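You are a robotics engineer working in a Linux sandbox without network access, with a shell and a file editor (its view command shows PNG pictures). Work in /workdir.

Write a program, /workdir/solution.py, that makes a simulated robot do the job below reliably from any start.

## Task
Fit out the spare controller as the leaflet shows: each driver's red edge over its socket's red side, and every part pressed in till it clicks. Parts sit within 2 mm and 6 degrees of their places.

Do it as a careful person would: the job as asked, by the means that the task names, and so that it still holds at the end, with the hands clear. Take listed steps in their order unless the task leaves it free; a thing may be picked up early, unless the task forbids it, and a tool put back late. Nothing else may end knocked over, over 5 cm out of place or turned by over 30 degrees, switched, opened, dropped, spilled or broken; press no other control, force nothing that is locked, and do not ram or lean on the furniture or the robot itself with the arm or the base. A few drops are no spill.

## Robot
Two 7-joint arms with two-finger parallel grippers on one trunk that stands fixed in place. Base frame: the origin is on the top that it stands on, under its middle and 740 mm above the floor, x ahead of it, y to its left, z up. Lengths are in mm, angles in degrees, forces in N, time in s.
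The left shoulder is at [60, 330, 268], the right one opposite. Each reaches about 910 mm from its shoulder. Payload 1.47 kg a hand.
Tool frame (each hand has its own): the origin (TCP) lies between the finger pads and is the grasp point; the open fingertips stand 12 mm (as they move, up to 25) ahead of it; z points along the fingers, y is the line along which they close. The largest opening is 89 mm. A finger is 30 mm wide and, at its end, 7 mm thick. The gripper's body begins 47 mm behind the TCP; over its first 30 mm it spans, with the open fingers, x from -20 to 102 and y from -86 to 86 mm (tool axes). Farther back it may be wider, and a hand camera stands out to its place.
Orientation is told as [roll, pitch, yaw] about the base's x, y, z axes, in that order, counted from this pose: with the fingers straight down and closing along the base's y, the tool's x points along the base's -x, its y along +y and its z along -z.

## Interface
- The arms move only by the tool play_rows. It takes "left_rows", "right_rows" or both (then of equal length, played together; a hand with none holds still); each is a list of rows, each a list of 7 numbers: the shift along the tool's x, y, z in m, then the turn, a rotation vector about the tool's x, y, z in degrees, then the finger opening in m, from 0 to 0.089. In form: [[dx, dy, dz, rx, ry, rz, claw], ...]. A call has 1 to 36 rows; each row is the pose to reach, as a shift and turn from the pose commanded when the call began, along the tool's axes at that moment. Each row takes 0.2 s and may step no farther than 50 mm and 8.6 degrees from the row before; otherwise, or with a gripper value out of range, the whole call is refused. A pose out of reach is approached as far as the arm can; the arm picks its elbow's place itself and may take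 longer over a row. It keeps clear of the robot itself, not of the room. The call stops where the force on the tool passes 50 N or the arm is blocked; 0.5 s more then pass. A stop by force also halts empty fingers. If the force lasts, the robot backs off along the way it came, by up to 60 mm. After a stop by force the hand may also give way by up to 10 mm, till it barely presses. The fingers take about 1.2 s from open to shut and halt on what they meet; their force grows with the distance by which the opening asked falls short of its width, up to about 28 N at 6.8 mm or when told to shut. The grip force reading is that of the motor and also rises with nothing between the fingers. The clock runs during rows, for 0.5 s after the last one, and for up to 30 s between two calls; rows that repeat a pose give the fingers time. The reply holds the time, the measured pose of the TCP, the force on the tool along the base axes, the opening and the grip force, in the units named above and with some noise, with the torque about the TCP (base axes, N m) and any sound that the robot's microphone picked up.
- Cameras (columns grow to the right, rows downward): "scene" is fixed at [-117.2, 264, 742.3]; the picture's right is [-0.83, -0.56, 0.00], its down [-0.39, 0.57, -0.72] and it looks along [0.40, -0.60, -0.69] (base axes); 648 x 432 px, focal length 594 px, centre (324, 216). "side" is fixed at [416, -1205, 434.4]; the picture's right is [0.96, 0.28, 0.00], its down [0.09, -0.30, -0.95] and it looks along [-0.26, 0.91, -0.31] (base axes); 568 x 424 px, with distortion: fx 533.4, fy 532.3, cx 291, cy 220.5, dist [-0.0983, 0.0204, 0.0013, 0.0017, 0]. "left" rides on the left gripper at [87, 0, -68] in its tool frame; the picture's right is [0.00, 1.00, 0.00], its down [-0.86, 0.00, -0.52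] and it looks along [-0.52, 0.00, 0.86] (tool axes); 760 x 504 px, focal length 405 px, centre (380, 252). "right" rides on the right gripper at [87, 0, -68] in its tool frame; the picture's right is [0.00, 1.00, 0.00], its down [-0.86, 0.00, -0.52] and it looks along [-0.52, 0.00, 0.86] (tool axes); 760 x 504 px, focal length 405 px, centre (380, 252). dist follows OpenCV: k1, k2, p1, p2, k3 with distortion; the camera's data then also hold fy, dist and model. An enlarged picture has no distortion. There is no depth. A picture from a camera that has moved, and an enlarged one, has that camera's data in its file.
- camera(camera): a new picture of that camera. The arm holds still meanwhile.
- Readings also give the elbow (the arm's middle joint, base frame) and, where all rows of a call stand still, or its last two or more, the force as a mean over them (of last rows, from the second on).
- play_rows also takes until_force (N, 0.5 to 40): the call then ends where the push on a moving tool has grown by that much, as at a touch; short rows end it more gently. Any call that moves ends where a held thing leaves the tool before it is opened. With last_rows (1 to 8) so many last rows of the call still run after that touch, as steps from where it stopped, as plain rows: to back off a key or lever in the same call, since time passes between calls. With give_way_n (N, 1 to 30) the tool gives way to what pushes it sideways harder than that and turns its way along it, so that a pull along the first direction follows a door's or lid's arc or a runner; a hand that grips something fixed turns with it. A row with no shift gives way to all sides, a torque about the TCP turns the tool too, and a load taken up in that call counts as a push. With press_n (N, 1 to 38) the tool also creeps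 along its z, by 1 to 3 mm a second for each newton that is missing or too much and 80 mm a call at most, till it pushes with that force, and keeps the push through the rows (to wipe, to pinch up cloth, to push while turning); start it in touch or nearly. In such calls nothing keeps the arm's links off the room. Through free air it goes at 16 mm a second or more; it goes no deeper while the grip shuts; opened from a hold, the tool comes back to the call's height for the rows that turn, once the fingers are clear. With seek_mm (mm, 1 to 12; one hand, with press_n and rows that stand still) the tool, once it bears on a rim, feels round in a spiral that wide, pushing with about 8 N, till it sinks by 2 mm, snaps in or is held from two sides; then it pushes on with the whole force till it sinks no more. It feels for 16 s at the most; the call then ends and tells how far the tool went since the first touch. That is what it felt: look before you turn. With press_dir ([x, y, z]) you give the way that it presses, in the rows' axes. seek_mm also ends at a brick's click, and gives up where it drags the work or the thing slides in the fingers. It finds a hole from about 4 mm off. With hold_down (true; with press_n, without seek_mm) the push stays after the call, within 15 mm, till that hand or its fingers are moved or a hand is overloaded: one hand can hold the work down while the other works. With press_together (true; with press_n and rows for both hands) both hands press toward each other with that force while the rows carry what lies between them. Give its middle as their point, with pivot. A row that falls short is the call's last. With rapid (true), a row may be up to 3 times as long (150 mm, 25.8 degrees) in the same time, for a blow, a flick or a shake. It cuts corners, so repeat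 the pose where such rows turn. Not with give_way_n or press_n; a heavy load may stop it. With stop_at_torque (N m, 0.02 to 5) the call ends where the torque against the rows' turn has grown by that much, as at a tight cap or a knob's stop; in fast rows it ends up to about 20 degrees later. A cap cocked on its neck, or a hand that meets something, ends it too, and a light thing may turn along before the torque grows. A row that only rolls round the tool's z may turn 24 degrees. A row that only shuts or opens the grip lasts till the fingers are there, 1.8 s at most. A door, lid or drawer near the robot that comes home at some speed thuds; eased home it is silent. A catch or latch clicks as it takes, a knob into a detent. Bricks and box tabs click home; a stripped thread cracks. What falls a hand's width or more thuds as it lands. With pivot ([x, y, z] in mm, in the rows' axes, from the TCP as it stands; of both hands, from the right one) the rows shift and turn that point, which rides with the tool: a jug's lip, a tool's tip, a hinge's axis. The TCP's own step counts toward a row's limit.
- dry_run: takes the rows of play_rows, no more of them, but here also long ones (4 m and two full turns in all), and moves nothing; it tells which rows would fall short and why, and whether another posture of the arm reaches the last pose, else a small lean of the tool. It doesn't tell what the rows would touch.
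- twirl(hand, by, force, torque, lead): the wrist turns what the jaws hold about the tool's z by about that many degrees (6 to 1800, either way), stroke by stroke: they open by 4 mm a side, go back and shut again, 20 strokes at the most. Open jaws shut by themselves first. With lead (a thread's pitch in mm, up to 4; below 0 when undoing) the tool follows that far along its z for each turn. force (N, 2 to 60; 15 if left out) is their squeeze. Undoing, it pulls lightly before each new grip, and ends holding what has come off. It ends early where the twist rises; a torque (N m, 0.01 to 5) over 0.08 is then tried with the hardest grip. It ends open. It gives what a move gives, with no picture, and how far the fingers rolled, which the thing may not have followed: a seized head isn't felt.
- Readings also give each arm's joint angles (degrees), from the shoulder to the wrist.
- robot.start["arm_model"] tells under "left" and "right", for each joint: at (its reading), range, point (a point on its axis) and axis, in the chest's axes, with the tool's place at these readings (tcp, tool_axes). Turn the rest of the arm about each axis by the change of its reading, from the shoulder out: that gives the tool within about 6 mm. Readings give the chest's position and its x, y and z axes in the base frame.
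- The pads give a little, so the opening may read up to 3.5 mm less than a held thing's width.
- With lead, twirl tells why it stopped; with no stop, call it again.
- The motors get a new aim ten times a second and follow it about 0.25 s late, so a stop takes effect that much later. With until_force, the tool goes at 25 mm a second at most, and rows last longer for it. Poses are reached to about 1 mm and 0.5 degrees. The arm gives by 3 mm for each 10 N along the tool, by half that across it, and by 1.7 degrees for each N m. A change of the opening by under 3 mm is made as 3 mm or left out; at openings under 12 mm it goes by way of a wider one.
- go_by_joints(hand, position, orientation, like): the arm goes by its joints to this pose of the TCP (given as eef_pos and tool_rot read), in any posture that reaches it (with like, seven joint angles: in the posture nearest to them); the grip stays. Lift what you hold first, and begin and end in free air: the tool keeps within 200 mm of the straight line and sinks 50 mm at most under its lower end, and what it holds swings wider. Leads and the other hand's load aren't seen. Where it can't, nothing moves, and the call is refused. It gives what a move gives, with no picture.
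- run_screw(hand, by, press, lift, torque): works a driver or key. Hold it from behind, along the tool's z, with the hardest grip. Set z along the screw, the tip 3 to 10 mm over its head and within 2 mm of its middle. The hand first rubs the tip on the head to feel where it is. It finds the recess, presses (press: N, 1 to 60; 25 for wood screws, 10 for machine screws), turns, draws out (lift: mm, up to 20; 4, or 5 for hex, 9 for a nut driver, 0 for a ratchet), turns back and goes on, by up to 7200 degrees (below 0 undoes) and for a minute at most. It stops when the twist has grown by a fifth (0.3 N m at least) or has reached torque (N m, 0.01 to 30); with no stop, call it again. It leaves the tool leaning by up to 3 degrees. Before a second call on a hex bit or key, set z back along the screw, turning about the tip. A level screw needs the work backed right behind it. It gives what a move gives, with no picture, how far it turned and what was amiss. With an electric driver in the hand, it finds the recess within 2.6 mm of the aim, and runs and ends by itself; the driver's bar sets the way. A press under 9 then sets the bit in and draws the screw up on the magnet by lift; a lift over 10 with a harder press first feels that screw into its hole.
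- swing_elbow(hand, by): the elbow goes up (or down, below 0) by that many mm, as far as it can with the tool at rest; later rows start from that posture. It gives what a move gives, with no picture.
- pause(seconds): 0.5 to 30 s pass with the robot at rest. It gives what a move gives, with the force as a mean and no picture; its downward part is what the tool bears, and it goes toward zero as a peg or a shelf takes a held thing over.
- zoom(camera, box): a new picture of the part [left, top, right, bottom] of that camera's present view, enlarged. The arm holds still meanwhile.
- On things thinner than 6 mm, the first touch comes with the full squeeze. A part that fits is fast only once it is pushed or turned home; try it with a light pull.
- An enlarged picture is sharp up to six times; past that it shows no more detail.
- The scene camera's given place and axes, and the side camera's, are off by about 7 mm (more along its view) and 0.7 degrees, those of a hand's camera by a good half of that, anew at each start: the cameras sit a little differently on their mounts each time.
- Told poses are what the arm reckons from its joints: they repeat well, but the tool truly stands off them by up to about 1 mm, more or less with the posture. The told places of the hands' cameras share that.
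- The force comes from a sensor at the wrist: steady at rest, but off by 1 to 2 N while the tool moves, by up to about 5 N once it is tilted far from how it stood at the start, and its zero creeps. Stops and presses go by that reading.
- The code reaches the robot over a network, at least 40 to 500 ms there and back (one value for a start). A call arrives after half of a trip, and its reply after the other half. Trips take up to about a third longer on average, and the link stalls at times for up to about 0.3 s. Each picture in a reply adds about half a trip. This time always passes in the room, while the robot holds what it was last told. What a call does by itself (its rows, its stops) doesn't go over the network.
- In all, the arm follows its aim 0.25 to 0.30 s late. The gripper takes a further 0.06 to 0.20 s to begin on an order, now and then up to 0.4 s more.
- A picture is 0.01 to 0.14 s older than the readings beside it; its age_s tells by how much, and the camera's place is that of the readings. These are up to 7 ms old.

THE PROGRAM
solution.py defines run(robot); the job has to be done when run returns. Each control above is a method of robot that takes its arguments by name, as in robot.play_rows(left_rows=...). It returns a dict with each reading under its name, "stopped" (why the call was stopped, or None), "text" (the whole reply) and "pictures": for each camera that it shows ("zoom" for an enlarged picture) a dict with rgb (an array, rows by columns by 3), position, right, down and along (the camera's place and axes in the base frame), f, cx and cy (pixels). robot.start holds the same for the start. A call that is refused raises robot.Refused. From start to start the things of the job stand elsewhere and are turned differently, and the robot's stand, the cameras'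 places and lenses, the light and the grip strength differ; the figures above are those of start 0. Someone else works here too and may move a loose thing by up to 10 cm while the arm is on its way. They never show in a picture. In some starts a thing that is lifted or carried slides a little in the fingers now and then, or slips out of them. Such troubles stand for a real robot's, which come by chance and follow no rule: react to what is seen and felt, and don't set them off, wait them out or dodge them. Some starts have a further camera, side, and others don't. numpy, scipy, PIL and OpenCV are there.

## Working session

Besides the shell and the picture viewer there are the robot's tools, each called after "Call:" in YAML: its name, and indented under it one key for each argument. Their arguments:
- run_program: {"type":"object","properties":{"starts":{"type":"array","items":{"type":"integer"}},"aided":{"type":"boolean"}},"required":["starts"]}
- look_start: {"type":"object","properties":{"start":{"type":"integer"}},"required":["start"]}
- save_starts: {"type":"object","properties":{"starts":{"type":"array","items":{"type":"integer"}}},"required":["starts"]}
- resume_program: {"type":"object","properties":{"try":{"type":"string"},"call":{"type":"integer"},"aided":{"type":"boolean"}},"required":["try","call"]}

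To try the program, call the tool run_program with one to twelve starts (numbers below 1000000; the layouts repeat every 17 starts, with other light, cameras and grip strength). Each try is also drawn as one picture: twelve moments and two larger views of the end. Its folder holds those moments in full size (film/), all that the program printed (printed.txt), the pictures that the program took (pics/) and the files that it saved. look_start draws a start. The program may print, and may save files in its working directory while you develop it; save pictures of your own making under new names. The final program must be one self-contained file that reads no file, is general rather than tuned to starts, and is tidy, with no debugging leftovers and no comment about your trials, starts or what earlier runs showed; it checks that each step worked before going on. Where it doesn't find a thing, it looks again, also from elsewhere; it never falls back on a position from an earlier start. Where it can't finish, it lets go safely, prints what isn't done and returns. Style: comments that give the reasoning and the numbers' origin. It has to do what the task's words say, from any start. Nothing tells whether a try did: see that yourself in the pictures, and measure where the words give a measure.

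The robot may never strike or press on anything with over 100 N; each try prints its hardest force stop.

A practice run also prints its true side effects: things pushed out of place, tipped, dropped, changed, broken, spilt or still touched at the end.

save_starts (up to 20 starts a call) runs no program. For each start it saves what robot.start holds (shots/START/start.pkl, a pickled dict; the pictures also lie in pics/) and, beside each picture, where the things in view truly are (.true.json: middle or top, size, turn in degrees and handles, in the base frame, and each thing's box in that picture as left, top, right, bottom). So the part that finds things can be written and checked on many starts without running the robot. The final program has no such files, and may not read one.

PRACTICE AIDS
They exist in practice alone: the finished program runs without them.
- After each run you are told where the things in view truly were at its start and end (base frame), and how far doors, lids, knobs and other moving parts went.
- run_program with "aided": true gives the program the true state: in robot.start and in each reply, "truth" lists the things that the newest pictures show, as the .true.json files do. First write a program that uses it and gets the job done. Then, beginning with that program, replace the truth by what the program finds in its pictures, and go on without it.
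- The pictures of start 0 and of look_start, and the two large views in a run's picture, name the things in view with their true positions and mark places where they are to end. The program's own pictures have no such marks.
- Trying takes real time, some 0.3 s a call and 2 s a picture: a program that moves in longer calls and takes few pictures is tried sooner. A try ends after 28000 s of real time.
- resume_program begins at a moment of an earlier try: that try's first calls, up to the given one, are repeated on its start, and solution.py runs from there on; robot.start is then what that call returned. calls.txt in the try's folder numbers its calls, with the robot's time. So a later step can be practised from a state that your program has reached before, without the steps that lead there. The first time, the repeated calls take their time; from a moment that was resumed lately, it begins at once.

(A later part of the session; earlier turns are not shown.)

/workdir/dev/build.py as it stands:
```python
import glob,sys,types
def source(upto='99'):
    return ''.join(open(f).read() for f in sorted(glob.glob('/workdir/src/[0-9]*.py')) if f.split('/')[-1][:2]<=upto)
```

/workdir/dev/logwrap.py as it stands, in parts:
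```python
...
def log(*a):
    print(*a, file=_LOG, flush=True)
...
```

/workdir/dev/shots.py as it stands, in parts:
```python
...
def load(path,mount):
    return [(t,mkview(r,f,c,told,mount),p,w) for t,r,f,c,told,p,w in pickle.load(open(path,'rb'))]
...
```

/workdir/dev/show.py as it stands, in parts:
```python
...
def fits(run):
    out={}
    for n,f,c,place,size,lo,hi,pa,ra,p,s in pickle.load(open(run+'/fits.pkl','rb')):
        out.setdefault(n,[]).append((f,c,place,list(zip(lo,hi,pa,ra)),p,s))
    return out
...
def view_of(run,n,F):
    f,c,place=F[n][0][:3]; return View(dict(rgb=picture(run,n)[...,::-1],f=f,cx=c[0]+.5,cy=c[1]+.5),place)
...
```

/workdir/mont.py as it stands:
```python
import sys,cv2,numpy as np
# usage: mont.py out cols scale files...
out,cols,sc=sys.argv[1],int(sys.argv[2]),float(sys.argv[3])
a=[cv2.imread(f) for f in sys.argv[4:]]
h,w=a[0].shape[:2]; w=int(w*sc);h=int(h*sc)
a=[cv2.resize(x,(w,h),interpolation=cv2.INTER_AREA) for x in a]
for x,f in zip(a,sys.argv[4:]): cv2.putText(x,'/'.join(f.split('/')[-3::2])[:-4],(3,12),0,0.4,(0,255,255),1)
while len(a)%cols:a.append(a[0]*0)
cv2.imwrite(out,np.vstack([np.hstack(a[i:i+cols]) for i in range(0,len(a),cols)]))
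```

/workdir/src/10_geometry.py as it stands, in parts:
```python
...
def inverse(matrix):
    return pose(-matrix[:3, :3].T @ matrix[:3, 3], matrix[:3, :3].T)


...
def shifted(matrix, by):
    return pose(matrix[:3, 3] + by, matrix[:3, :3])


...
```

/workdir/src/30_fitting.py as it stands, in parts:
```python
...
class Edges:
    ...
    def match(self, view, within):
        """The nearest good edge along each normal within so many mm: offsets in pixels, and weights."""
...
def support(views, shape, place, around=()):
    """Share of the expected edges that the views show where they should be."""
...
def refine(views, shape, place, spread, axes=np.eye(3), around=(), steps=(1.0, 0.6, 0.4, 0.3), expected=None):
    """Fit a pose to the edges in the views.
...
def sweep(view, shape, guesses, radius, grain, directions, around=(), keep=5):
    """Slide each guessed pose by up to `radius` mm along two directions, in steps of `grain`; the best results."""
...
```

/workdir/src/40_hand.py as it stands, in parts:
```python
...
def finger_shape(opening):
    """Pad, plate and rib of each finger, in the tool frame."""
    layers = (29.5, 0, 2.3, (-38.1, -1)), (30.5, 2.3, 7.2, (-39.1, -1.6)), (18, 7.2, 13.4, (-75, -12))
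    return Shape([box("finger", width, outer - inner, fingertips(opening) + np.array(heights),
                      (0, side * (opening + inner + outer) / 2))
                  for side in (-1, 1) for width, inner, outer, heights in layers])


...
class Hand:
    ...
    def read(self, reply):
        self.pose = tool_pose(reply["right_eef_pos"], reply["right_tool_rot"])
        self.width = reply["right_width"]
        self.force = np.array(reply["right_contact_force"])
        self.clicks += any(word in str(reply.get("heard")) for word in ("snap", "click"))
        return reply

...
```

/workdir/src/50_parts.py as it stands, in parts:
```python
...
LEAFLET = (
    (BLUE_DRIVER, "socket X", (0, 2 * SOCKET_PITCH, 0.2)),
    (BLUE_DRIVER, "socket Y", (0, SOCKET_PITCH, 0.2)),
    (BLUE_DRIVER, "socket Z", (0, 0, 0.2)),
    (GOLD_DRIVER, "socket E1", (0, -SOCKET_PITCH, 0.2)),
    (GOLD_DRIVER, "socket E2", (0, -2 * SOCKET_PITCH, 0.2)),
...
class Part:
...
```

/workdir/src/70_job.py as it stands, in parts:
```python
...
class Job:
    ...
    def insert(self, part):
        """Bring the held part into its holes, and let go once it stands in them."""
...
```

View /tmp/s.png

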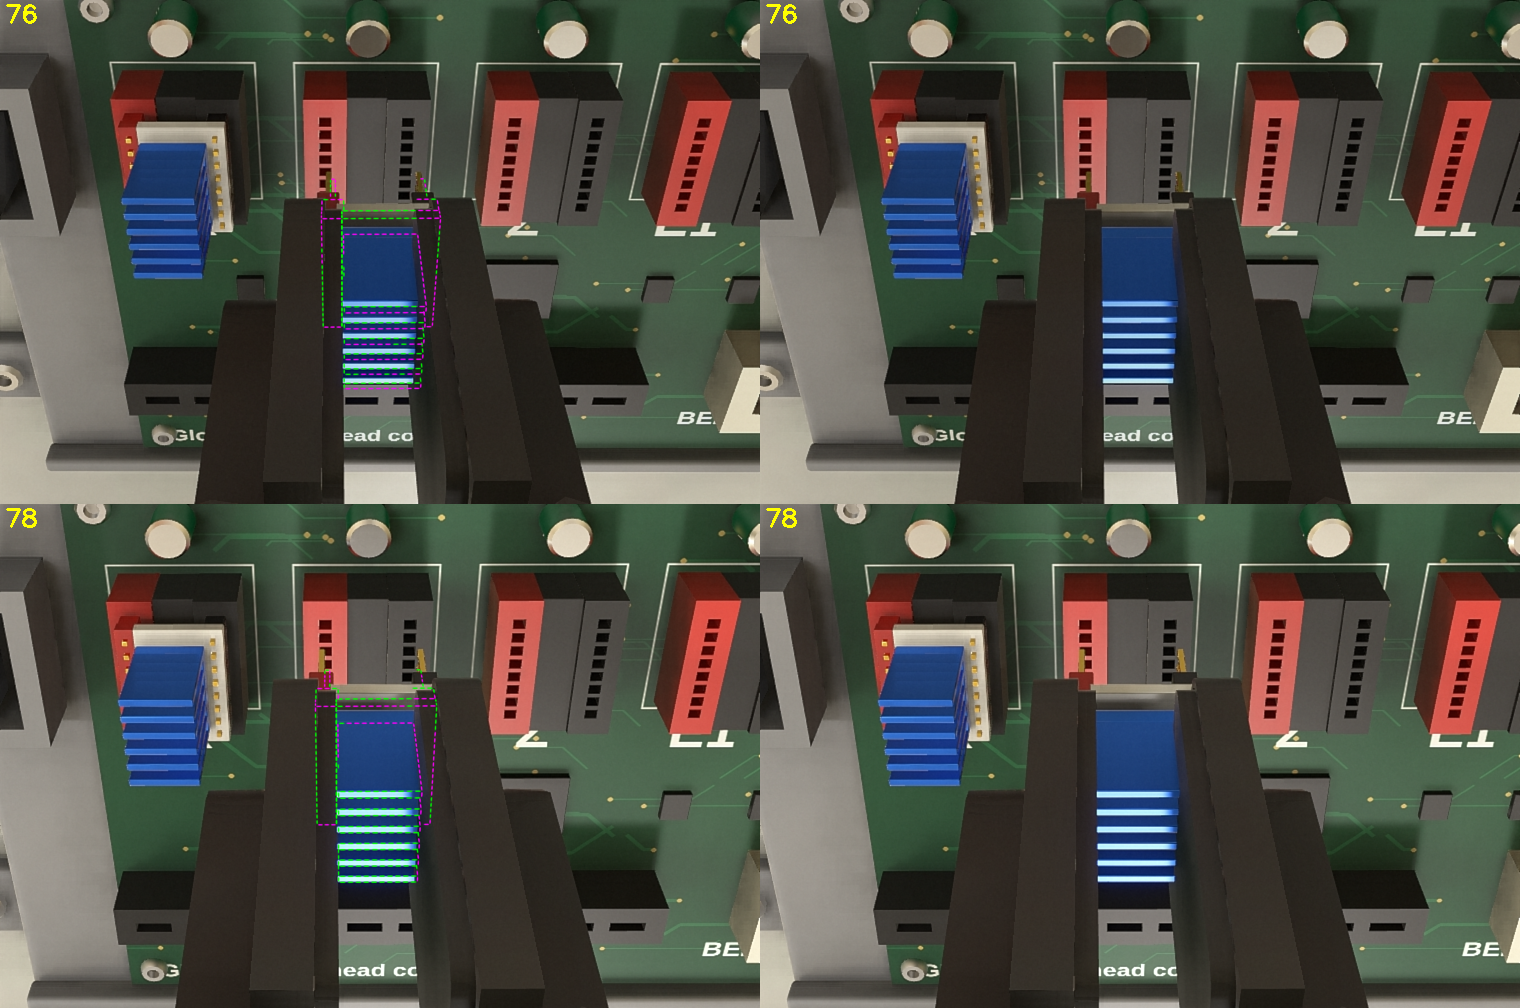

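```bash
cd /workdir && python3 dev/show.py runs/020_start1 2 1 -31 -76 && cp /tmp/s.png /tmp/a.png; grep -n "^#.*zoom" runs/020_start9/log.txt | tail -8 | cut -c1-100; python3 dev/show.py runs/020_start9 2 1 -59 -102 ; cp /tmp/s.png /tmp/b.png;  python3 dev/show.py runs/020_start10 2 1 -9 -159; python3 mont.py /tmp/m.png 1 1 /tmp/a.png /tmp/b.png /tmp/s.png; cat runs/020_start1/printed.txt; ls runs/020_start1
```

```text
90:#49 zoom right
101:#53 zoom right
113:#60 zoom right
124:#64 zoom right
140:#74 zoom right
166:#91 zoom right
177:#95 zoom right
189:#102 zoom right
blue driver in socket Y its legs did not meet the socket
calls.txt
film
film.png
fits.pkl
log.txt
pics
printed.txt
solution.py
states.pklTraceback (most recent call last):
  File "/workdir/dev/show.py", line 32, in <module>
    im=picture(run,abs(n))
  File "/workdir/dev/show.py", line 14, in picture
    return cv2.imread(files[calls.index(n)])
                            ~~~~~~~~~~~^^^
ValueError: 59 is not in list
```

View /tmp/m.png

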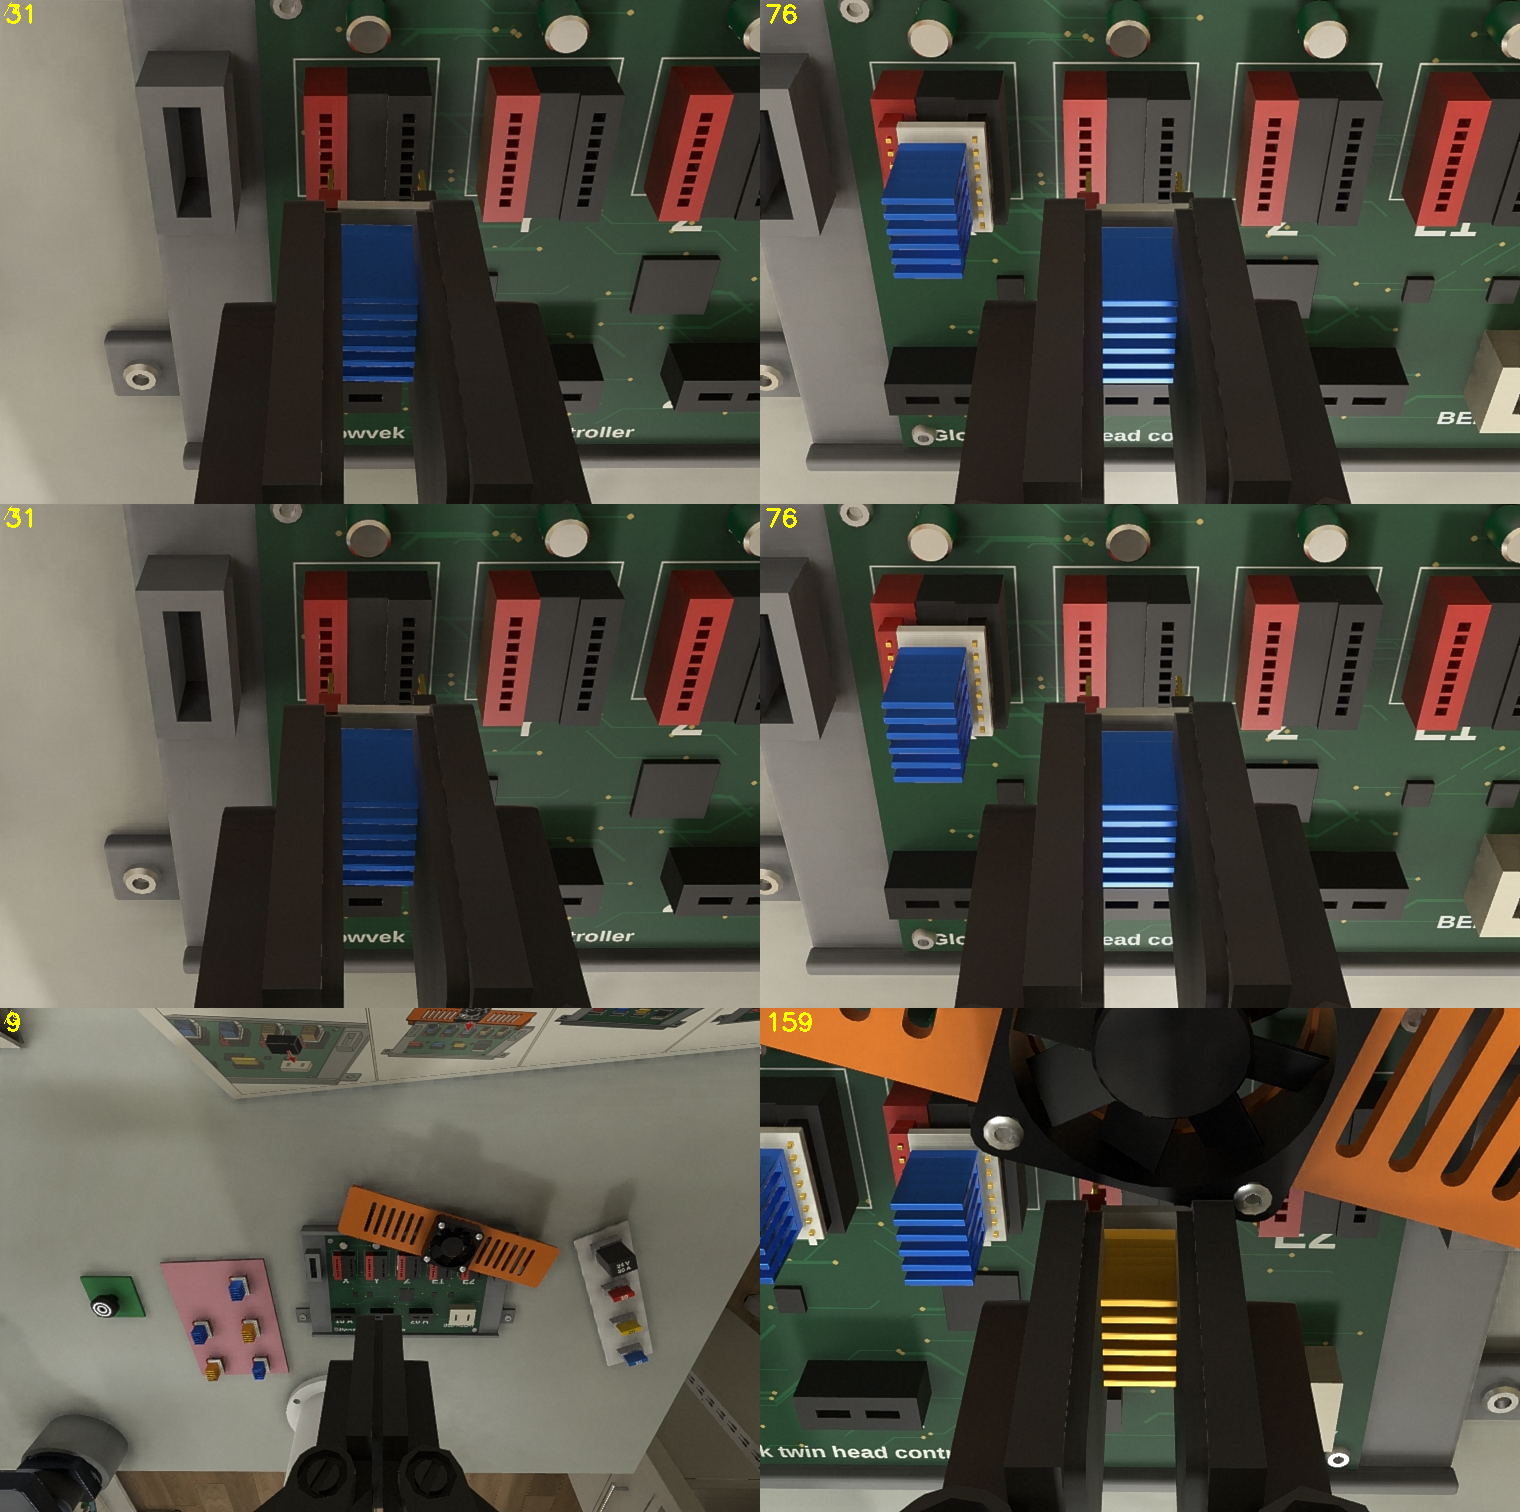

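```bash
cd /workdir && cat dev/logwrap.py dev/build.py
cat > dev/meas.py <<'E'
import sys,re; sys.path.insert(0,'/workdir/dev')
from show import *
import show
def cases(runs,what='measure'):
    for run in runs:
        F=fits(run); S=pickle.load(open(run+'/states.pkl','rb')); L=open(run+'/log.txt').read().split('\n')
        for i,l in enumerate(L):
            if l.startswith('>> '+what):
                m=re.match(r'#(\d+) zoom',L[i+1])
                if not m: continue
                n=int(m[1]); st=pickle.loads(S[n])
                parts=[Part(*s) for s in LEAFLET]
                for p,d in zip(parts,st['parts']): vars(p).update(d)
                part=[p for p in parts if p.name in l][0]
                yield dict(run=run,n=n,part=part,parts=parts,st=st,radius=l.split()[-1],view=lambda n=n,run=run,F=F:view_of(run,n,F),fits=F[n])
E
cat > /tmp/t1.py <<'E'
import sys; sys.path.insert(0,'/workdir/dev')
from meas import *
runs=sorted(glob.glob('runs/020_*'))+sorted(glob.glob('runs/018_*'))
for c in cases(runs):
    if c['radius']!='6': continue
    h=c['st']['hand']; held=c['st']['job']['held']; p=c['part']
    if 'driver' not in p.name: continue
    v=c['view'](); place=h['pose']@held; fing=[(finger_shape(h['width']),h['pose'])]
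    r=refine([v],p.shape,place,[1.5,1.5,1.5,.3,.5,.3],h['pose'][:3,:3],fing)
    s=support([v],p.shape,r,fing)
    f=c['fits'][0]
    print(c['run'][5:],c['n'],p.name[:4],'direct',(inverse(h['pose'])@r)[:3,3]-held[:3,3],f'{s:.2f}','logged',(inverse(h['pose'])@f[4])[:3,3]-held[:3,3],f'{f[5]:.2f}')
E
python3 /tmp/t1.py
```

```text
# ================= dev only
import pickle as _pickle, time as _time
np.set_printoptions(precision=2, suppress=True, linewidth=170)
_LOG = open('log.txt', 'w')
def log(*a):
    print(*a, file=_LOG, flush=True)
class Spy:
    def __init__(s, robot):
        s._r = robot; s.start = robot.start; s.Refused = robot.Refused; s.n = 0; s.hook = None; s.npic = 0; s.shots = []; s.verbose = True
    def __getattr__(s, name):
        f = getattr(s._r, name)
        def call(**kw):
            if s.hook: s.hook(s.n)
            s.n += 1
            opts = {k: (v if not k.endswith('rows') or k == 'last_rows' else f"{len(v)}x..{np.array(v[-1])*[1e3,1e3,1e3,1,1,1,1e3]}") for k, v in kw.items()}
            try:
                r = f(**kw)
            except Exception as e:
                log(f'#{s.n} {name} {opts} REFUSED {e}'); raise
            if name in ('camera', 'zoom'):
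                s.npic = s.n; log(f'#{s.n} {name} {kw.get("camera")}')
            elif name == 'dry_run':
                log(f'#{s.n} dry {opts} -> {r["text"][:260]!r}')
            else:
                known = ('time_s', 'left_', 'right_', 'chest')
                extra = [l for l in r['text'].split('\n') if not l.startswith(known)]
                log(f'#{s.n} {name} {opts} t={r.get("time_s")} p={r["right_eef_pos"]} r={r["right_tool_rot"]} F={r["right_contact_force"]} T={r["right_torque"]} w={r["right_width"]} g={r["right_grip_force"]} q={np.round(r["right_joint angles"]).astype(int).tolist()} stop={r["stopped"]} {extra}')
            return r
        return call
import glob,sys,types
def source(upto='99'):
    return ''.join(open(f).read() for f in sorted(glob.glob('/workdir/src/[0-9]*.py')) if f.split('/')[-1][:2]<=upto)
020_start1 31 blue direct [ 0.04 -0.   -0.02] 0.80 logged [0. 0. 0.] 0.80
020_start1 76 blue direct [-0.42  0.01  0.39] 0.78 logged [ 6.33 -0.06 -5.3 ] 0.58
020_start1 78 blue direct [-0.21  0.01  0.17] 0.78 logged [0. 0. 0.] 0.78
020_start10 44 blue direct [-0.01  0.   -0.  ] 0.74 logged [0. 0. 0.] 0.74
020_start10 73 blue direct [-0.16 -0.    0.17] 0.80 logged [0. 0. 0.] 0.81
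020_start10 114 blue direct [ 0.   -0.02 -0.01] 0.86 logged [0. 0. 0.] 0.85Traceback (most recent call last):
  File "/tmp/t1.py", line 4, in <module>
    for c in cases(runs):
             ~~~~~^^^^^^
  File "/workdir/dev/meas.py", line 11, in cases
    n=int(m[1]); st=pickle.loads(S[n])
                                 ~^^^
KeyError: 159
```

```bash
cd /workdir && sed -i 's/pickle.loads(S\[n\])/pickle.loads(S[n-1])/' dev/meas.py && python3 /tmp/t1.py
```

```text
020_start1 31 blue direct [ 0.11  0.59 -0.02] 0.80 logged [ 0.13  0.61 -0.04] 0.80
020_start1 76 blue direct [-0.25  0.05  0.03] 0.89 logged [-1.98  0.68  0.61] 0.58
020_start1 78 blue direct [-0.52  0.01  0.47] 0.78 logged [-0.52  0.01  0.47] 0.78
020_start10 44 blue direct [ 0.36 -0.51 -0.09] 0.74 logged [ 0.4  -0.52 -0.14] 0.74
020_start10 73 blue direct [-0.67 -0.27  0.83] 0.44 logged [ 0.59 -0.2   0.96] 0.81
020_start10 114 blue direct [ 0.   -0.55 -0.04] 0.86 logged [ 0.02 -0.61 -0.06] 0.85
020_start10 159 gold direct [ 0.26 -0.59  0.14] 0.80 logged [-2.29 -0.57 -0.04] 0.74
020_start2 31 blue direct [-0.13 -0.24 -0.1 ] 0.75 logged [-0.21 -0.24 -0.02] 0.75
020_start2 59 blue direct [-0.08  0.53 -0.22] 0.83 logged [-1.94  0.48  0.44] 0.60
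020_start2 88 blue direct [ 0.32  0.49 -0.06] 0.83 logged [ 0.32  0.51 -0.07] 0.83
020_start2 116 gold direct [-0.46  0.44  0.5 ] 0.48 logged [-0.52  0.48 -0.29] 0.81
020_start2 157 gold direct [-0.07  0.42 -0.18] 0.80 logged [-0.12  0.43 -0.14] 0.79
020_start4 31 blue direct [ 0.29  0.35 -0.49] 0.77 logged [ 0.25  0.35 -0.45] 0.77
020_start4 81 blue direct [ 0.19 -0.39  0.02] 0.84 logged [-0.91 -0.35  0.11] 0.51
020_start4 110 blue direct [-0.26  0.31 -0.08] 0.86 logged [-0.26  0.31 -0.08] 0.86
020_start4 152 gold direct [ 0.16 -0.39 -0.08] 0.83 logged [ 0.16 -0.4  -0.08] 0.83
020_start4 181 gold direct [ 0.31 -0.38 -0.52] 0.84 logged [-1.36 -0.3   0.06] 0.52
020_start5 32 blue direct [ 0.13  0.48 -0.22] 0.78 logged [ 0.13  0.48 -0.22] 0.78
020_start5 76 blue direct [ 0.    0.46 -0.1 ] 0.85 logged [ 0.01  0.47 -0.1 ] 0.85
020_start5 119 blue direct [ 0.25  0.33 -0.05] 0.82 logged [ 0.27  0.42 -0.07] 0.83
020_start5 149 gold direct [ 0.16 -0.3  -0.35] 0.83 logged [ 0.17 -0.3  -0.35] 0.83
020_start5 178 gold direct [ 0.27  0.17 -0.02] 0.78 logged [-2.35  0.44 -0.14] 0.68
020_start6 31 blue direct [ 0.11  0.24 -0.02] 0.76 logged [ 0.13  0.28 -0.03] 0.75
020_start6 60 blue direct [ 0.25  0.24 -0.09] 0.81 logged [ 0.25  0.24 -0.09] 0.81
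020_start6 89 blue direct [-0.5   0.3   0.54] 0.53 logged [-0.12  0.32 -0.64] 0.82
020_start6 131 gold direct [ 0.11  0.09 -0.19] 0.83 logged [ 0.11  0.09 -0.2 ] 0.83
020_start6 172 gold direct [-0.02  0.31 -0.04] 0.81 logged [-0.02  0.31 -0.04] 0.81
020_start7 31 blue direct [-0.21 -0.2  -0.26] 0.84 logged [-0.21 -0.37 -0.26] 0.81
020_start7 59 blue direct [ 0.04 -0.33 -0.12] 0.79 logged [ 0.03 -0.45 -0.12] 0.78
020_start7 87 blue direct [ 0.17 -0.48 -0.09] 0.81 logged [ 0.22 -0.48 -0.12] 0.81
020_start7 116 gold direct [-0.18 -0.47 -0.17] 0.74 logged [-1.71 -0.48  0.26] 0.46
020_start7 143 gold direct [ 0.01  0.27 -0.21] 0.77 logged [ 0.01  0.27 -0.21] 0.77
020_start9 31 blue direct [-0.21  0.35 -0.07] 0.82 logged [-0.27  0.36 -0.  ] 0.81
020_start9 60 blue direct [-0.06  0.23 -0.24] 0.84 logged [ 1.19  0.32 -0.4 ] 0.50
020_start9 102 blue direct [-0.27  0.11  0.03] 0.83 logged [-1.91 -0.33  0.51] 0.49
018_start0 31 blue direct [-0.48 -0.23  0.56] 0.47 logged [-0.45  0.48 -0.4 ] 0.87
018_start0 75 blue direct [-0.04 -0.29  0.25] 0.53 logged [-3.45  0.38 -0.11] 0.76
018_start0 119 blue direct [-1.66  0.38  1.71] 0.47 logged [-0.44  0.01 -0.3 ] 0.81
018_start0 148 gold direct [-0.92  0.07  0.82] 0.56 logged [0.42 0.04 1.16] 0.76
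018_start0 188 gold direct [ 0.03  0.43 -0.05] 0.71 logged [ 0.02 -0.34 -0.04] 0.70
018_start1 31 blue direct [-0.08  0.39 -0.3 ] 0.30 logged [-6.54  6.22  0.31] 0.53
018_start1 42 blue direct [-0.09  0.13  0.21] 0.61 logged [2.85 0.11 0.1 ] 0.61
018_start1 53 blue direct [-0.03  0.06 -0.02] 0.67 logged [-0.03  0.06 -0.02] 0.67
018_start1 64 blue direct [-0.12  0.04  0.15] 0.65 logged [2.7  0.01 0.12] 0.60
018_start1 75 blue direct [-0.22  0.03  0.24] 0.63 logged [-0.25  0.03  0.26] 0.63
018_start1 86 blue direct [-0.25  0.03  0.3 ] 0.62 logged [-0.88  0.04 -0.06] 0.55
018_start3 55 blue direct [ 0.31 -0.07 -0.27] 0.76 logged [ 0.31 -0.18 -0.27] 0.77
018_start3 82 blue direct [ 0.35 -0.    0.11] 0.77 logged [ 0.39 -0.    0.07] 0.77
018_start3 122 blue direct [ 0.   -0.32 -0.4 ] 0.82 logged [-0.05 -0.4  -0.35] 0.83
018_start3 162 gold direct [-0.15 -0.33 -0.28] 0.80 logged [-1.82 -0.39  0.34] 0.55
018_start3 204 gold direct [ 0.27 -0.28  0.15] 0.79 logged [ 0.33 -0.43  0.08] 0.75
018_start8 32 blue direct [ 0.32 -0.24 -0.29] 0.72 logged [ 0.32 -0.48 -0.29] 0.72
018_start8 73 blue direct [ 0.02 -0.47  0.12] 0.75 logged [ 0.63 -0.55 -0.88] 0.54
018_start8 101 blue direct [ 0.44 -0.34 -0.35] 0.85 logged [ 0.43 -0.41 -0.34] 0.85
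018_start8 128 gold direct [ 0.46 -0.12  0.01] 0.83 logged [ 0.49 -0.12 -0.02] 0.83
018_start8 155 gold direct [ 0.24  0.27 -0.15] 0.83 logged [ 0.24  0.27 -0.16] 0.83
```

```bash
cd /workdir && cat > /tmp/t2.py <<'E'
import sys; sys.path.insert(0,'/workdir/dev')
from meas import *
runs=sorted(glob.glob('runs/020_*'))+sorted(glob.glob('runs/018_start[038]'))
if len(sys.argv)>1: show.SIDE_SHADE=float(sys.argv[1])
for c in cases(runs):
    if c['radius']!='6': continue
    h=c['st']['hand']; held=c['st']['job']['held']; p=c['part']
    if 'driver' not in p.name: continue
    v=c['view'](); place=h['pose']@held; fing=[(finger_shape(h['width']),h['pose'])]; A=h['pose'][:3,:3]
    R=[]
    for dx in np.arange(-4,4.1,.5):
        r=refine([v],p.shape,shifted(place,A[:,0]*dx),[1.5,1.5,1.5,.3,.5,.3],A,fing,steps=(.6,.4,.3))
        R.append((support([v],p.shape,r,fing),(inverse(h['pose'])@r)[:3,3]-held[:3,3]))
    R.sort(key=lambda r:-r[0])
    ray=A.T@(place[:3,3]-v.eye); ray/=np.linalg.norm(ray)
    alt=[r for r in R if np.linalg.norm(np.cross(r[1]-R[0][1],ray))>0.5][0]
    sw=sweep(v,p.shape,[place],6,6/14,A.T[:2],fing)
    print(c['run'][5:],c['n'],p.name[:4],f'{R[0][0]:.2f}',R[0][1],f'alt {alt[0]:.2f}',alt[1],'sweep',[np.round((inverse(h['pose'])@s)[:2,3]-held[:2,3],1).tolist() for s in sw[:3]])
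E
python3 /tmp/t2.py > /tmp/o1 & python3 /tmp/t2.py 0.45 > /tmp/o2; wait; cat /tmp/o1; echo; cat /tmp/o2
```

```text
020_start1 31 blue 0.79 [ 0.09 -0.35  0.01] alt 0.79 [ 0.16  0.52 -0.06] sweep [[-0.0, 0.4]]
020_start1 76 blue 0.89 [-0.25  0.05  0.03] alt 0.70 [-2.58  0.22 -0.3 ] sweep [[-1.8, 0.0], [1.2, -0.0]]
020_start1 78 blue 0.78 [-0.66  0.01  0.59] alt 0.70 [-2.92  0.02 -0.  ] sweep [[0.0, -0.0], [-1.8, 0.0], [1.8, -0.0]]
020_start10 44 blue 0.75 [ 0.44 -0.49 -0.17] alt 0.67 [-2.07 -0.59 -0.37] sweep [[-1.2, -0.4], [0.6, -0.4], [-4.0, 0.4]]
020_start10 73 blue 0.81 [ 0.61 -0.2   0.94] alt 0.67 [-1.51 -0.2   0.87] sweep [[1.7, -0.0], [-5.1, 0.4]]
020_start10 114 blue 0.85 [-0.02 -0.23 -0.02] alt 0.71 [-2.68 -0.54 -0.13] sweep [[-0.0, -0.4], [-1.7, -0.4]]
020_start10 159 gold 0.77 [ 0.27 -0.3   0.13] alt 0.74 [-2.28 -0.54 -0.04] sweep [[1.7, -0.4], [-1.2, -0.4], [-2.9, -0.4]]
020_start2 31 blue 0.75 [-0.13 -0.24 -0.1 ] alt 0.70 [-2.64 -0.22 -0.31] sweep [[-0.6, -0.0], [-3.4, -0.0], [-6.3, 0.4]]
020_start2 59 blue 0.75 [-0.08  0.15 -0.21] alt 0.74 [-2.69  0.5  -0.34] sweep [[-1.7, -0.0], [1.2, 0.0]]
020_start2 88 blue 0.81 [ 0.3   0.34 -0.04] alt 0.74 [-2.21  0.45 -0.26] sweep [[-0.0, -0.0]]
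020_start2 116 gold 0.81 [-0.49  0.47 -0.31] alt 0.68 [-3.39  0.49 -0.19] sweep [[-1.1, -0.0]]
020_start2 157 gold 0.79 [-0.1   0.26 -0.15] alt 0.68 [-2.66 -0.2  -0.33] sweep [[-0.6, -0.0], [1.1, 0.0]]
020_start4 31 blue 0.77 [ 0.24  0.34 -0.45] alt 0.67 [-2.61 -0.37 -0.36] sweep [[-3.4, 0.0], [-0.6, 0.0]]
020_start4 81 blue 0.84 [ 0.23 -0.39 -0.02] alt 0.70 [-2.15  0.   -0.35] sweep [[-1.1, 0.0], [1.7, -0.4]]
020_start4 110 blue 0.87 [-0.31  0.3  -0.03] alt 0.74 [-2.55  0.32 -0.49] sweep [[-1.7, 0.0], [0.0, 0.0]]
020_start4 152 gold 0.83 [ 0.19 -0.39 -0.11] alt 0.72 [-2.38 -0.36 -0.27] sweep [[-0.0, -0.4]]
020_start4 181 gold 0.89 [ 0.3  -0.03 -0.52] alt 0.70 [-2.3  -0.28 -0.65] sweep [[1.1, -0.4], [-1.7, 0.0]]
020_start5 32 blue 0.79 [ 0.05  0.4  -0.14] alt 0.65 [-2.64 -0.3  -0.22] sweep [[0.0, 0.0], [-2.8, 0.0]]
020_start5 76 blue 0.85 [-0.03  0.43 -0.07] alt 0.72 [-2.68 -0.28 -0.17] sweep [[0.0, 0.0], [1.7, -0.0]]
020_start5 119 blue 0.81 [ 0.29  0.28 -0.09] alt 0.70 [1.77 0.36 0.08] sweep [[0.6, -0.0], [-1.7, 0.0]]
020_start5 149 gold 0.83 [ 0.16 -0.3  -0.35] alt 0.73 [-2.29 -0.31 -0.62] sweep [[0.0, -0.0], [-1.7, 0.0]]
020_start5 178 gold 0.82 [ 0.28 -0.32 -0.03] alt 0.80 [ 0.26  0.38 -0.01] sweep [[-1.1, 0.0], [1.7, -0.0], [-2.8, 0.0]]
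020_start6 31 blue 0.74 [0.08 0.12 0.01] alt 0.73 [-2.51  0.26 -0.17] sweep [[-0.0, -0.0], [-2.9, 0.0], [1.7, -0.0]]
020_start6 60 blue 0.81 [ 0.24  0.23 -0.08] alt 0.75 [-1.99  0.26 -0.58] sweep [[0.0, 0.0]]
020_start6 89 blue 0.80 [-0.08  0.07 -0.67] alt 0.75 [-2.99  0.3  -0.54] sweep [[-1.2, 0.0], [0.6, -0.0], [-4.0, 0.0]]
020_start6 131 gold 0.84 [ 0.12  0.06 -0.2 ] alt 0.73 [-2.66  0.3  -0.19] sweep [[0.0, 0.0], [-1.7, -0.4]]
020_start6 172 gold 0.81 [-0.02  0.3  -0.04] alt 0.72 [-2.54  0.3  -0.26] sweep [[0.0, 0.0]]
020_start7 31 blue 0.84 [-0.22 -0.14 -0.25] alt 0.68 [-2.99 -0.4  -0.28] sweep [[-0.6, 0.0]]
020_start7 59 blue 0.79 [ 0.09 -0.27 -0.17] alt 0.69 [-2.57 -0.45 -0.29] sweep [[-0.0, 0.0], [-2.8, 0.0]]
020_start7 87 blue 0.81 [ 0.15 -0.24 -0.07] alt 0.74 [-2.44 -0.46 -0.21] sweep [[-0.0, -0.0]]
020_start7 116 gold 0.76 [-0.2  -0.08 -0.14] alt 0.65 [-2.65 -0.46 -0.42] sweep [[-1.7, -0.4], [1.1, -0.4]]
020_start7 143 gold 0.77 [-0.04  0.26 -0.17] alt 0.64 [-2.6   0.31 -0.35] sweep [[-0.0, 0.0], [-1.7, 0.0], [-3.4, 0.0]]
020_start9 31 blue 0.82 [-0.21  0.27 -0.06] alt 0.66 [-2.91  0.2  -0.13] sweep [[-0.6, -0.0], [1.1, 0.0], [-4.5, -0.0]]
020_start9 60 blue 0.84 [-0.04  0.22 -0.25] alt 0.73 [-2.42  0.17 -0.63] sweep [[-1.7, -0.0], [1.1, 0.0]]
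020_start9 102 blue 0.84 [-0.31  0.15  0.06] alt 0.71 [-2.87 -0.33 -0.13] sweep [[-1.7, -0.0], [1.1, 0.0]]
018_start0 31 blue 0.90 [-0.39  0.01 -0.45] alt 0.76 [-3.52  0.33 -0.11] sweep [[-1.1, -0.0], [-3.9, -0.0], [0.6, 0.0]]
018_start0 75 blue 0.84 [-0.14 -0.34 -0.58] alt 0.78 [-3.07  0.38 -0.46] sweep [[0.6, 0.0], [-3.9, -0.0], [-2.2, -0.0]]
018_start0 119 blue 0.81 [-0.43  0.01 -0.31] alt 0.67 [-3.75 -0.2   0.18] sweep [[-0.6, -0.0], [-4.5, -0.0]]
018_start0 148 gold 0.76 [0.45 0.04 1.12] alt 0.63 [2.48 0.06 0.74] sweep [[1.1, 0.0], [-1.1, -0.0]]
018_start0 188 gold 0.73 [ 0.05  0.31 -0.07] alt 0.57 [-2.6   0.03 -0.18] sweep [[0.0, -0.4]]
018_start3 55 blue 0.71 [ 0.27 -0.02 -0.23] alt 0.65 [-2.12 -0.06 -0.58] sweep [[0.0, 0.0], [-3.4, -0.0]]
018_start3 82 blue 0.78 [ 0.42 -0.    0.05] alt 0.69 [-2.11 -0.05 -0.19] sweep [[0.6, 0.0], [-1.1, -0.0]]
018_start3 122 blue 0.81 [ 0.02 -0.24 -0.41] alt 0.68 [-2.61 -0.04 -0.53] sweep [[-0.6, -0.0], [1.1, 0.0], [-3.4, -0.0]]
018_start3 162 gold 0.81 [-0.13 -0.21 -0.3 ] alt 0.70 [-2.76  0.24 -0.43] sweep [[-1.7, -0.0]]
018_start3 204 gold 0.80 [ 0.31 -0.04  0.1 ] alt 0.67 [-2.25  0.3  -0.08] sweep [[0.6, 0.0], [-1.1, -0.0]]
018_start8 32 blue 0.80 [ 0.34 -0.   -0.32] alt 0.71 [-2.35  0.25 -0.4 ] sweep [[-4.0, 0.0], [-0.0, 0.0]]
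018_start8 73 blue 0.72 [ 0.2  -0.35 -0.05] alt 0.63 [ 2.31 -0.19 -0.54] sweep [[-0.6, -0.4], [-7.4, 0.4]]
018_start8 101 blue 0.84 [ 0.3  -0.4  -0.23] alt 0.76 [-2.26 -0.03 -0.39] sweep [[0.0, 0.0], [-1.7, -0.4]]
018_start8 128 gold 0.82 [ 0.46 -0.08  0.01] alt 0.65 [ 3.37  0.25 -0.14] sweep [[0.6, -0.0], [-1.2, 0.0]]
018_start8 155 gold 0.84 [ 0.21  0.21 -0.14] alt 0.71 [-2.41  0.25 -0.26] sweep [[0.0, 0.0]]

020_start1 31 blue 0.75 [ 0.2   0.52 -0.1 ] alt 0.74 [ 0.05 -0.4   0.04] sweep [[-0.0, 0.0]]
020_start1 76 blue 0.84 [-0.26  0.05  0.04] alt 0.69 [-3.18 -0.41  0.19] sweep [[0.0, 0.0], [-2.9, 0.1]]
020_start1 78 blue 0.78 [-0.76  0.01  0.67] alt 0.68 [-2.92  0.02 -0.  ] sweep [[0.0, -0.0], [-2.9, 0.1], [2.9, -0.1]]
020_start10 44 blue 0.68 [ 0.45 -0.48 -0.17] alt 0.65 [-2.16 -0.59 -0.29] sweep [[-2.3, 0.0], [0.6, -0.4]]
020_start10 73 blue 0.76 [ 0.66 -0.2   0.89] alt 0.66 [-1.58 -0.19  0.93] sweep [[1.7, -0.0], [-0.6, 0.0]]
020_start10 114 blue 0.81 [ 0.06 -0.23 -0.09] alt 0.71 [-2.16 -0.48 -0.55] sweep [[-0.0, -0.4]]
020_start10 159 gold 0.77 [ 0.23 -0.3   0.17] alt 0.73 [-2.28 -0.54 -0.04] sweep [[0.6, -0.4], [-2.3, -0.4]]
020_start2 31 blue 0.69 [-0.32 -0.24  0.07] alt 0.68 [-3.1  -0.2   0.07] sweep [[-3.4, -0.0], [-0.6, -0.0], [-6.3, 0.4]]
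020_start2 59 blue 0.78 [-0.18  0.44 -0.13] alt 0.74 [-2.71  0.5  -0.32] sweep [[-2.9, 0.4], [0.0, 0.0]]
020_start2 88 blue 0.77 [ 0.27  0.38 -0.01] alt 0.73 [-2.2   0.45 -0.27] sweep [[-0.0, -0.0]]
020_start2 116 gold 0.77 [-0.5   0.47 -0.3 ] alt 0.76 [-0.33 -0.26 -0.45] sweep [[-0.6, -0.0], [-3.4, -0.0], [1.7, 0.0]]
020_start2 157 gold 0.75 [-0.16  0.29 -0.1 ] alt 0.68 [-2.65 -0.18 -0.34] sweep [[-0.6, -0.0], [2.3, 0.0]]
020_start4 31 blue 0.68 [ 0.19  0.34 -0.4 ] alt 0.66 [-2.51 -0.17 -0.44] sweep [[-3.4, 0.0]]
020_start4 81 blue 0.80 [ 0.29 -0.4  -0.07] alt 0.68 [-2.18  0.   -0.32] sweep [[0.6, -0.0], [-2.8, 0.0]]
020_start4 110 blue 0.81 [-0.26  0.31 -0.07] alt 0.74 [-2.54  0.32 -0.49] sweep [[0.0, 0.0]]
020_start4 152 gold 0.80 [ 0.25 -0.39 -0.16] alt 0.70 [-2.37 -0.36 -0.28] sweep [[-0.0, -0.4], [-2.8, 0.0]]
020_start4 181 gold 0.83 [ 0.25 -0.03 -0.48] alt 0.70 [-2.31 -0.28 -0.64] sweep [[0.0, 0.0]]
020_start5 32 blue 0.70 [ 0.05  0.39 -0.13] alt 0.66 [-2.25  0.41 -0.57] sweep [[0.0, 0.0], [-2.8, 0.0]]
020_start5 76 blue 0.79 [-0.03  0.44 -0.07] alt 0.70 [-2.36  0.36 -0.46] sweep [[0.0, 0.0], [-2.8, 0.0]]
020_start5 119 blue 0.78 [ 0.36  0.3  -0.16] alt 0.66 [-1.35  0.22 -0.08] sweep [[0.0, 0.0], [1.7, -0.0]]
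020_start5 149 gold 0.79 [ 0.3  -0.31 -0.48] alt 0.72 [-2.29 -0.31 -0.63] sweep [[0.0, -0.0], [-2.8, 0.0], [2.8, -0.0]]
020_start5 178 gold 0.77 [ 0.3  -0.32 -0.05] alt 0.76 [ 0.28  0.38 -0.03] sweep [[0.0, 0.0], [-2.8, 0.0], [2.8, -0.0]]
020_start6 31 blue 0.72 [-2.28  0.29 -0.38] alt 0.68 [ 0.2   0.12 -0.09] sweep [[-2.9, 0.0], [-0.0, -0.0], [2.9, -0.5]]
020_start6 60 blue 0.78 [ 0.21  0.23 -0.06] alt 0.74 [-1.95  0.27 -0.61] sweep [[0.0, 0.0], [-2.9, 0.0], [2.9, -0.0]]
020_start6 89 blue 0.78 [-0.47  0.31 -0.34] alt 0.74 [-2.84  0.3  -0.67] sweep [[-1.2, 0.0], [-4.0, 0.0], [1.7, -0.4]]
020_start6 131 gold 0.79 [ 0.12  0.03 -0.2 ] alt 0.72 [-2.79  0.3  -0.08] sweep [[0.0, 0.0]]
020_start6 172 gold 0.77 [-0.08  0.31  0.02] alt 0.73 [-2.45  0.3  -0.34] sweep [[0.0, 0.0]]
020_start7 31 blue 0.80 [-0.23 -0.12 -0.23] alt 0.65 [-3.07 -0.42 -0.21] sweep [[-0.6, 0.0], [-3.4, 0.0]]
020_start7 59 blue 0.77 [ 0.16 -0.27 -0.24] alt 0.67 [-2.33 -0.14 -0.5 ] sweep [[-0.0, 0.0], [-2.8, 0.0]]
020_start7 87 blue 0.78 [ 0.36 -0.24 -0.25] alt 0.72 [-2.57 -0.45 -0.1 ] sweep [[-0.0, -0.0]]
020_start7 116 gold 0.72 [-0.19 -0.08 -0.15] alt 0.64 [-2.67 -0.46 -0.39] sweep [[-0.6, -0.4], [-3.4, -0.4]]
020_start7 143 gold 0.68 [ 0.03  0.23 -0.24] alt 0.58 [-2.8   0.31 -0.19] sweep [[-0.0, 0.0], [-3.4, 0.0], [2.3, -0.0]]
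020_start9 31 blue 0.77 [-0.13  0.34 -0.13] alt 0.61 [-3.58  0.17  0.47] sweep [[-0.6, -0.0], [2.3, 0.0], [-3.4, -0.0]]
020_start9 60 blue 0.79 [ 0.04  0.23 -0.32] alt 0.72 [-2.6   0.18 -0.47] sweep [[-0.6, -0.0], [-3.4, -0.0]]
020_start9 102 blue 0.79 [-0.32  0.14  0.07] alt 0.70 [-2.99 -0.32 -0.02] sweep [[0.0, 0.0], [-2.8, -0.0], [2.8, 0.0]]
018_start0 31 blue 0.86 [-0.29  0.01 -0.54] alt 0.74 [-3.55  0.35 -0.09] sweep [[-1.1, -0.0], [-3.9, -0.0]]
018_start0 75 blue 0.80 [ 0.01 -0.34 -0.71] alt 0.74 [-3.31  0.37 -0.25] sweep [[-3.9, -0.0], [-0.6, -0.0]]
018_start0 119 blue 0.72 [-0.32  0.01 -0.41] alt 0.65 [-3.79 -0.31  0.22] sweep [[-0.6, -0.0], [-3.4, -0.0]]
018_start0 148 gold 0.69 [0.6  0.04 0.97] alt 0.62 [2.3  0.05 0.93] sweep [[1.6, 0.0]]
018_start0 188 gold 0.50 [ 0.06  0.31 -0.07] alt 0.40 [-2.57  0.03 -0.24] sweep [[-2.2, -0.0], [0.6, -0.4]]
018_start3 55 blue 0.70 [ 0.29 -0.03 -0.25] alt 0.64 [-2.14 -0.06 -0.56] sweep [[0.0, 0.0], [-2.8, -0.0]]
018_start3 82 blue 0.74 [ 0.3  -0.01  0.16] alt 0.68 [-2.09 -0.05 -0.21] sweep [[0.6, 0.0], [-2.3, -0.0]]
018_start3 122 blue 0.76 [-0.   -0.25 -0.4 ] alt 0.68 [-2.62 -0.04 -0.52] sweep [[-0.6, -0.0], [-3.4, -0.0]]
018_start3 162 gold 0.76 [-0.2  -0.21 -0.24] alt 0.69 [-3.07  0.26 -0.15] sweep [[-0.6, -0.0], [-3.4, -0.0], [2.8, 0.0]]
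018_start3 204 gold 0.75 [ 0.32 -0.04  0.1 ] alt 0.67 [-2.43  0.36  0.08] sweep [[0.6, 0.0]]
018_start8 32 blue 0.68 [-2.04  0.25 -0.66] alt 0.67 [ 0.43 -0.   -0.39] sweep [[-2.9, 0.0], [-5.8, 0.4], [-0.0, 0.0]]
018_start8 73 blue 0.71 [-0.12 -0.45  0.25] alt 0.60 [ 0.84 -0.44  0.82] sweep [[-0.0, -0.4]]
018_start8 101 blue 0.79 [ 0.55 -0.27 -0.44] alt 0.73 [-2.92  0.11  0.16] sweep [[-0.0, -0.4], [2.9, -0.0]]
018_start8 128 gold 0.77 [ 0.5  -0.08 -0.03] alt 0.69 [-2.14 -0.01 -0.14] sweep [[0.6, -0.0], [-2.3, 0.0]]
018_start8 155 gold 0.79 [ 0.16  0.23 -0.09] alt 0.71 [-2.41  0.25 -0.26] sweep [[0.0, 0.0]]
```

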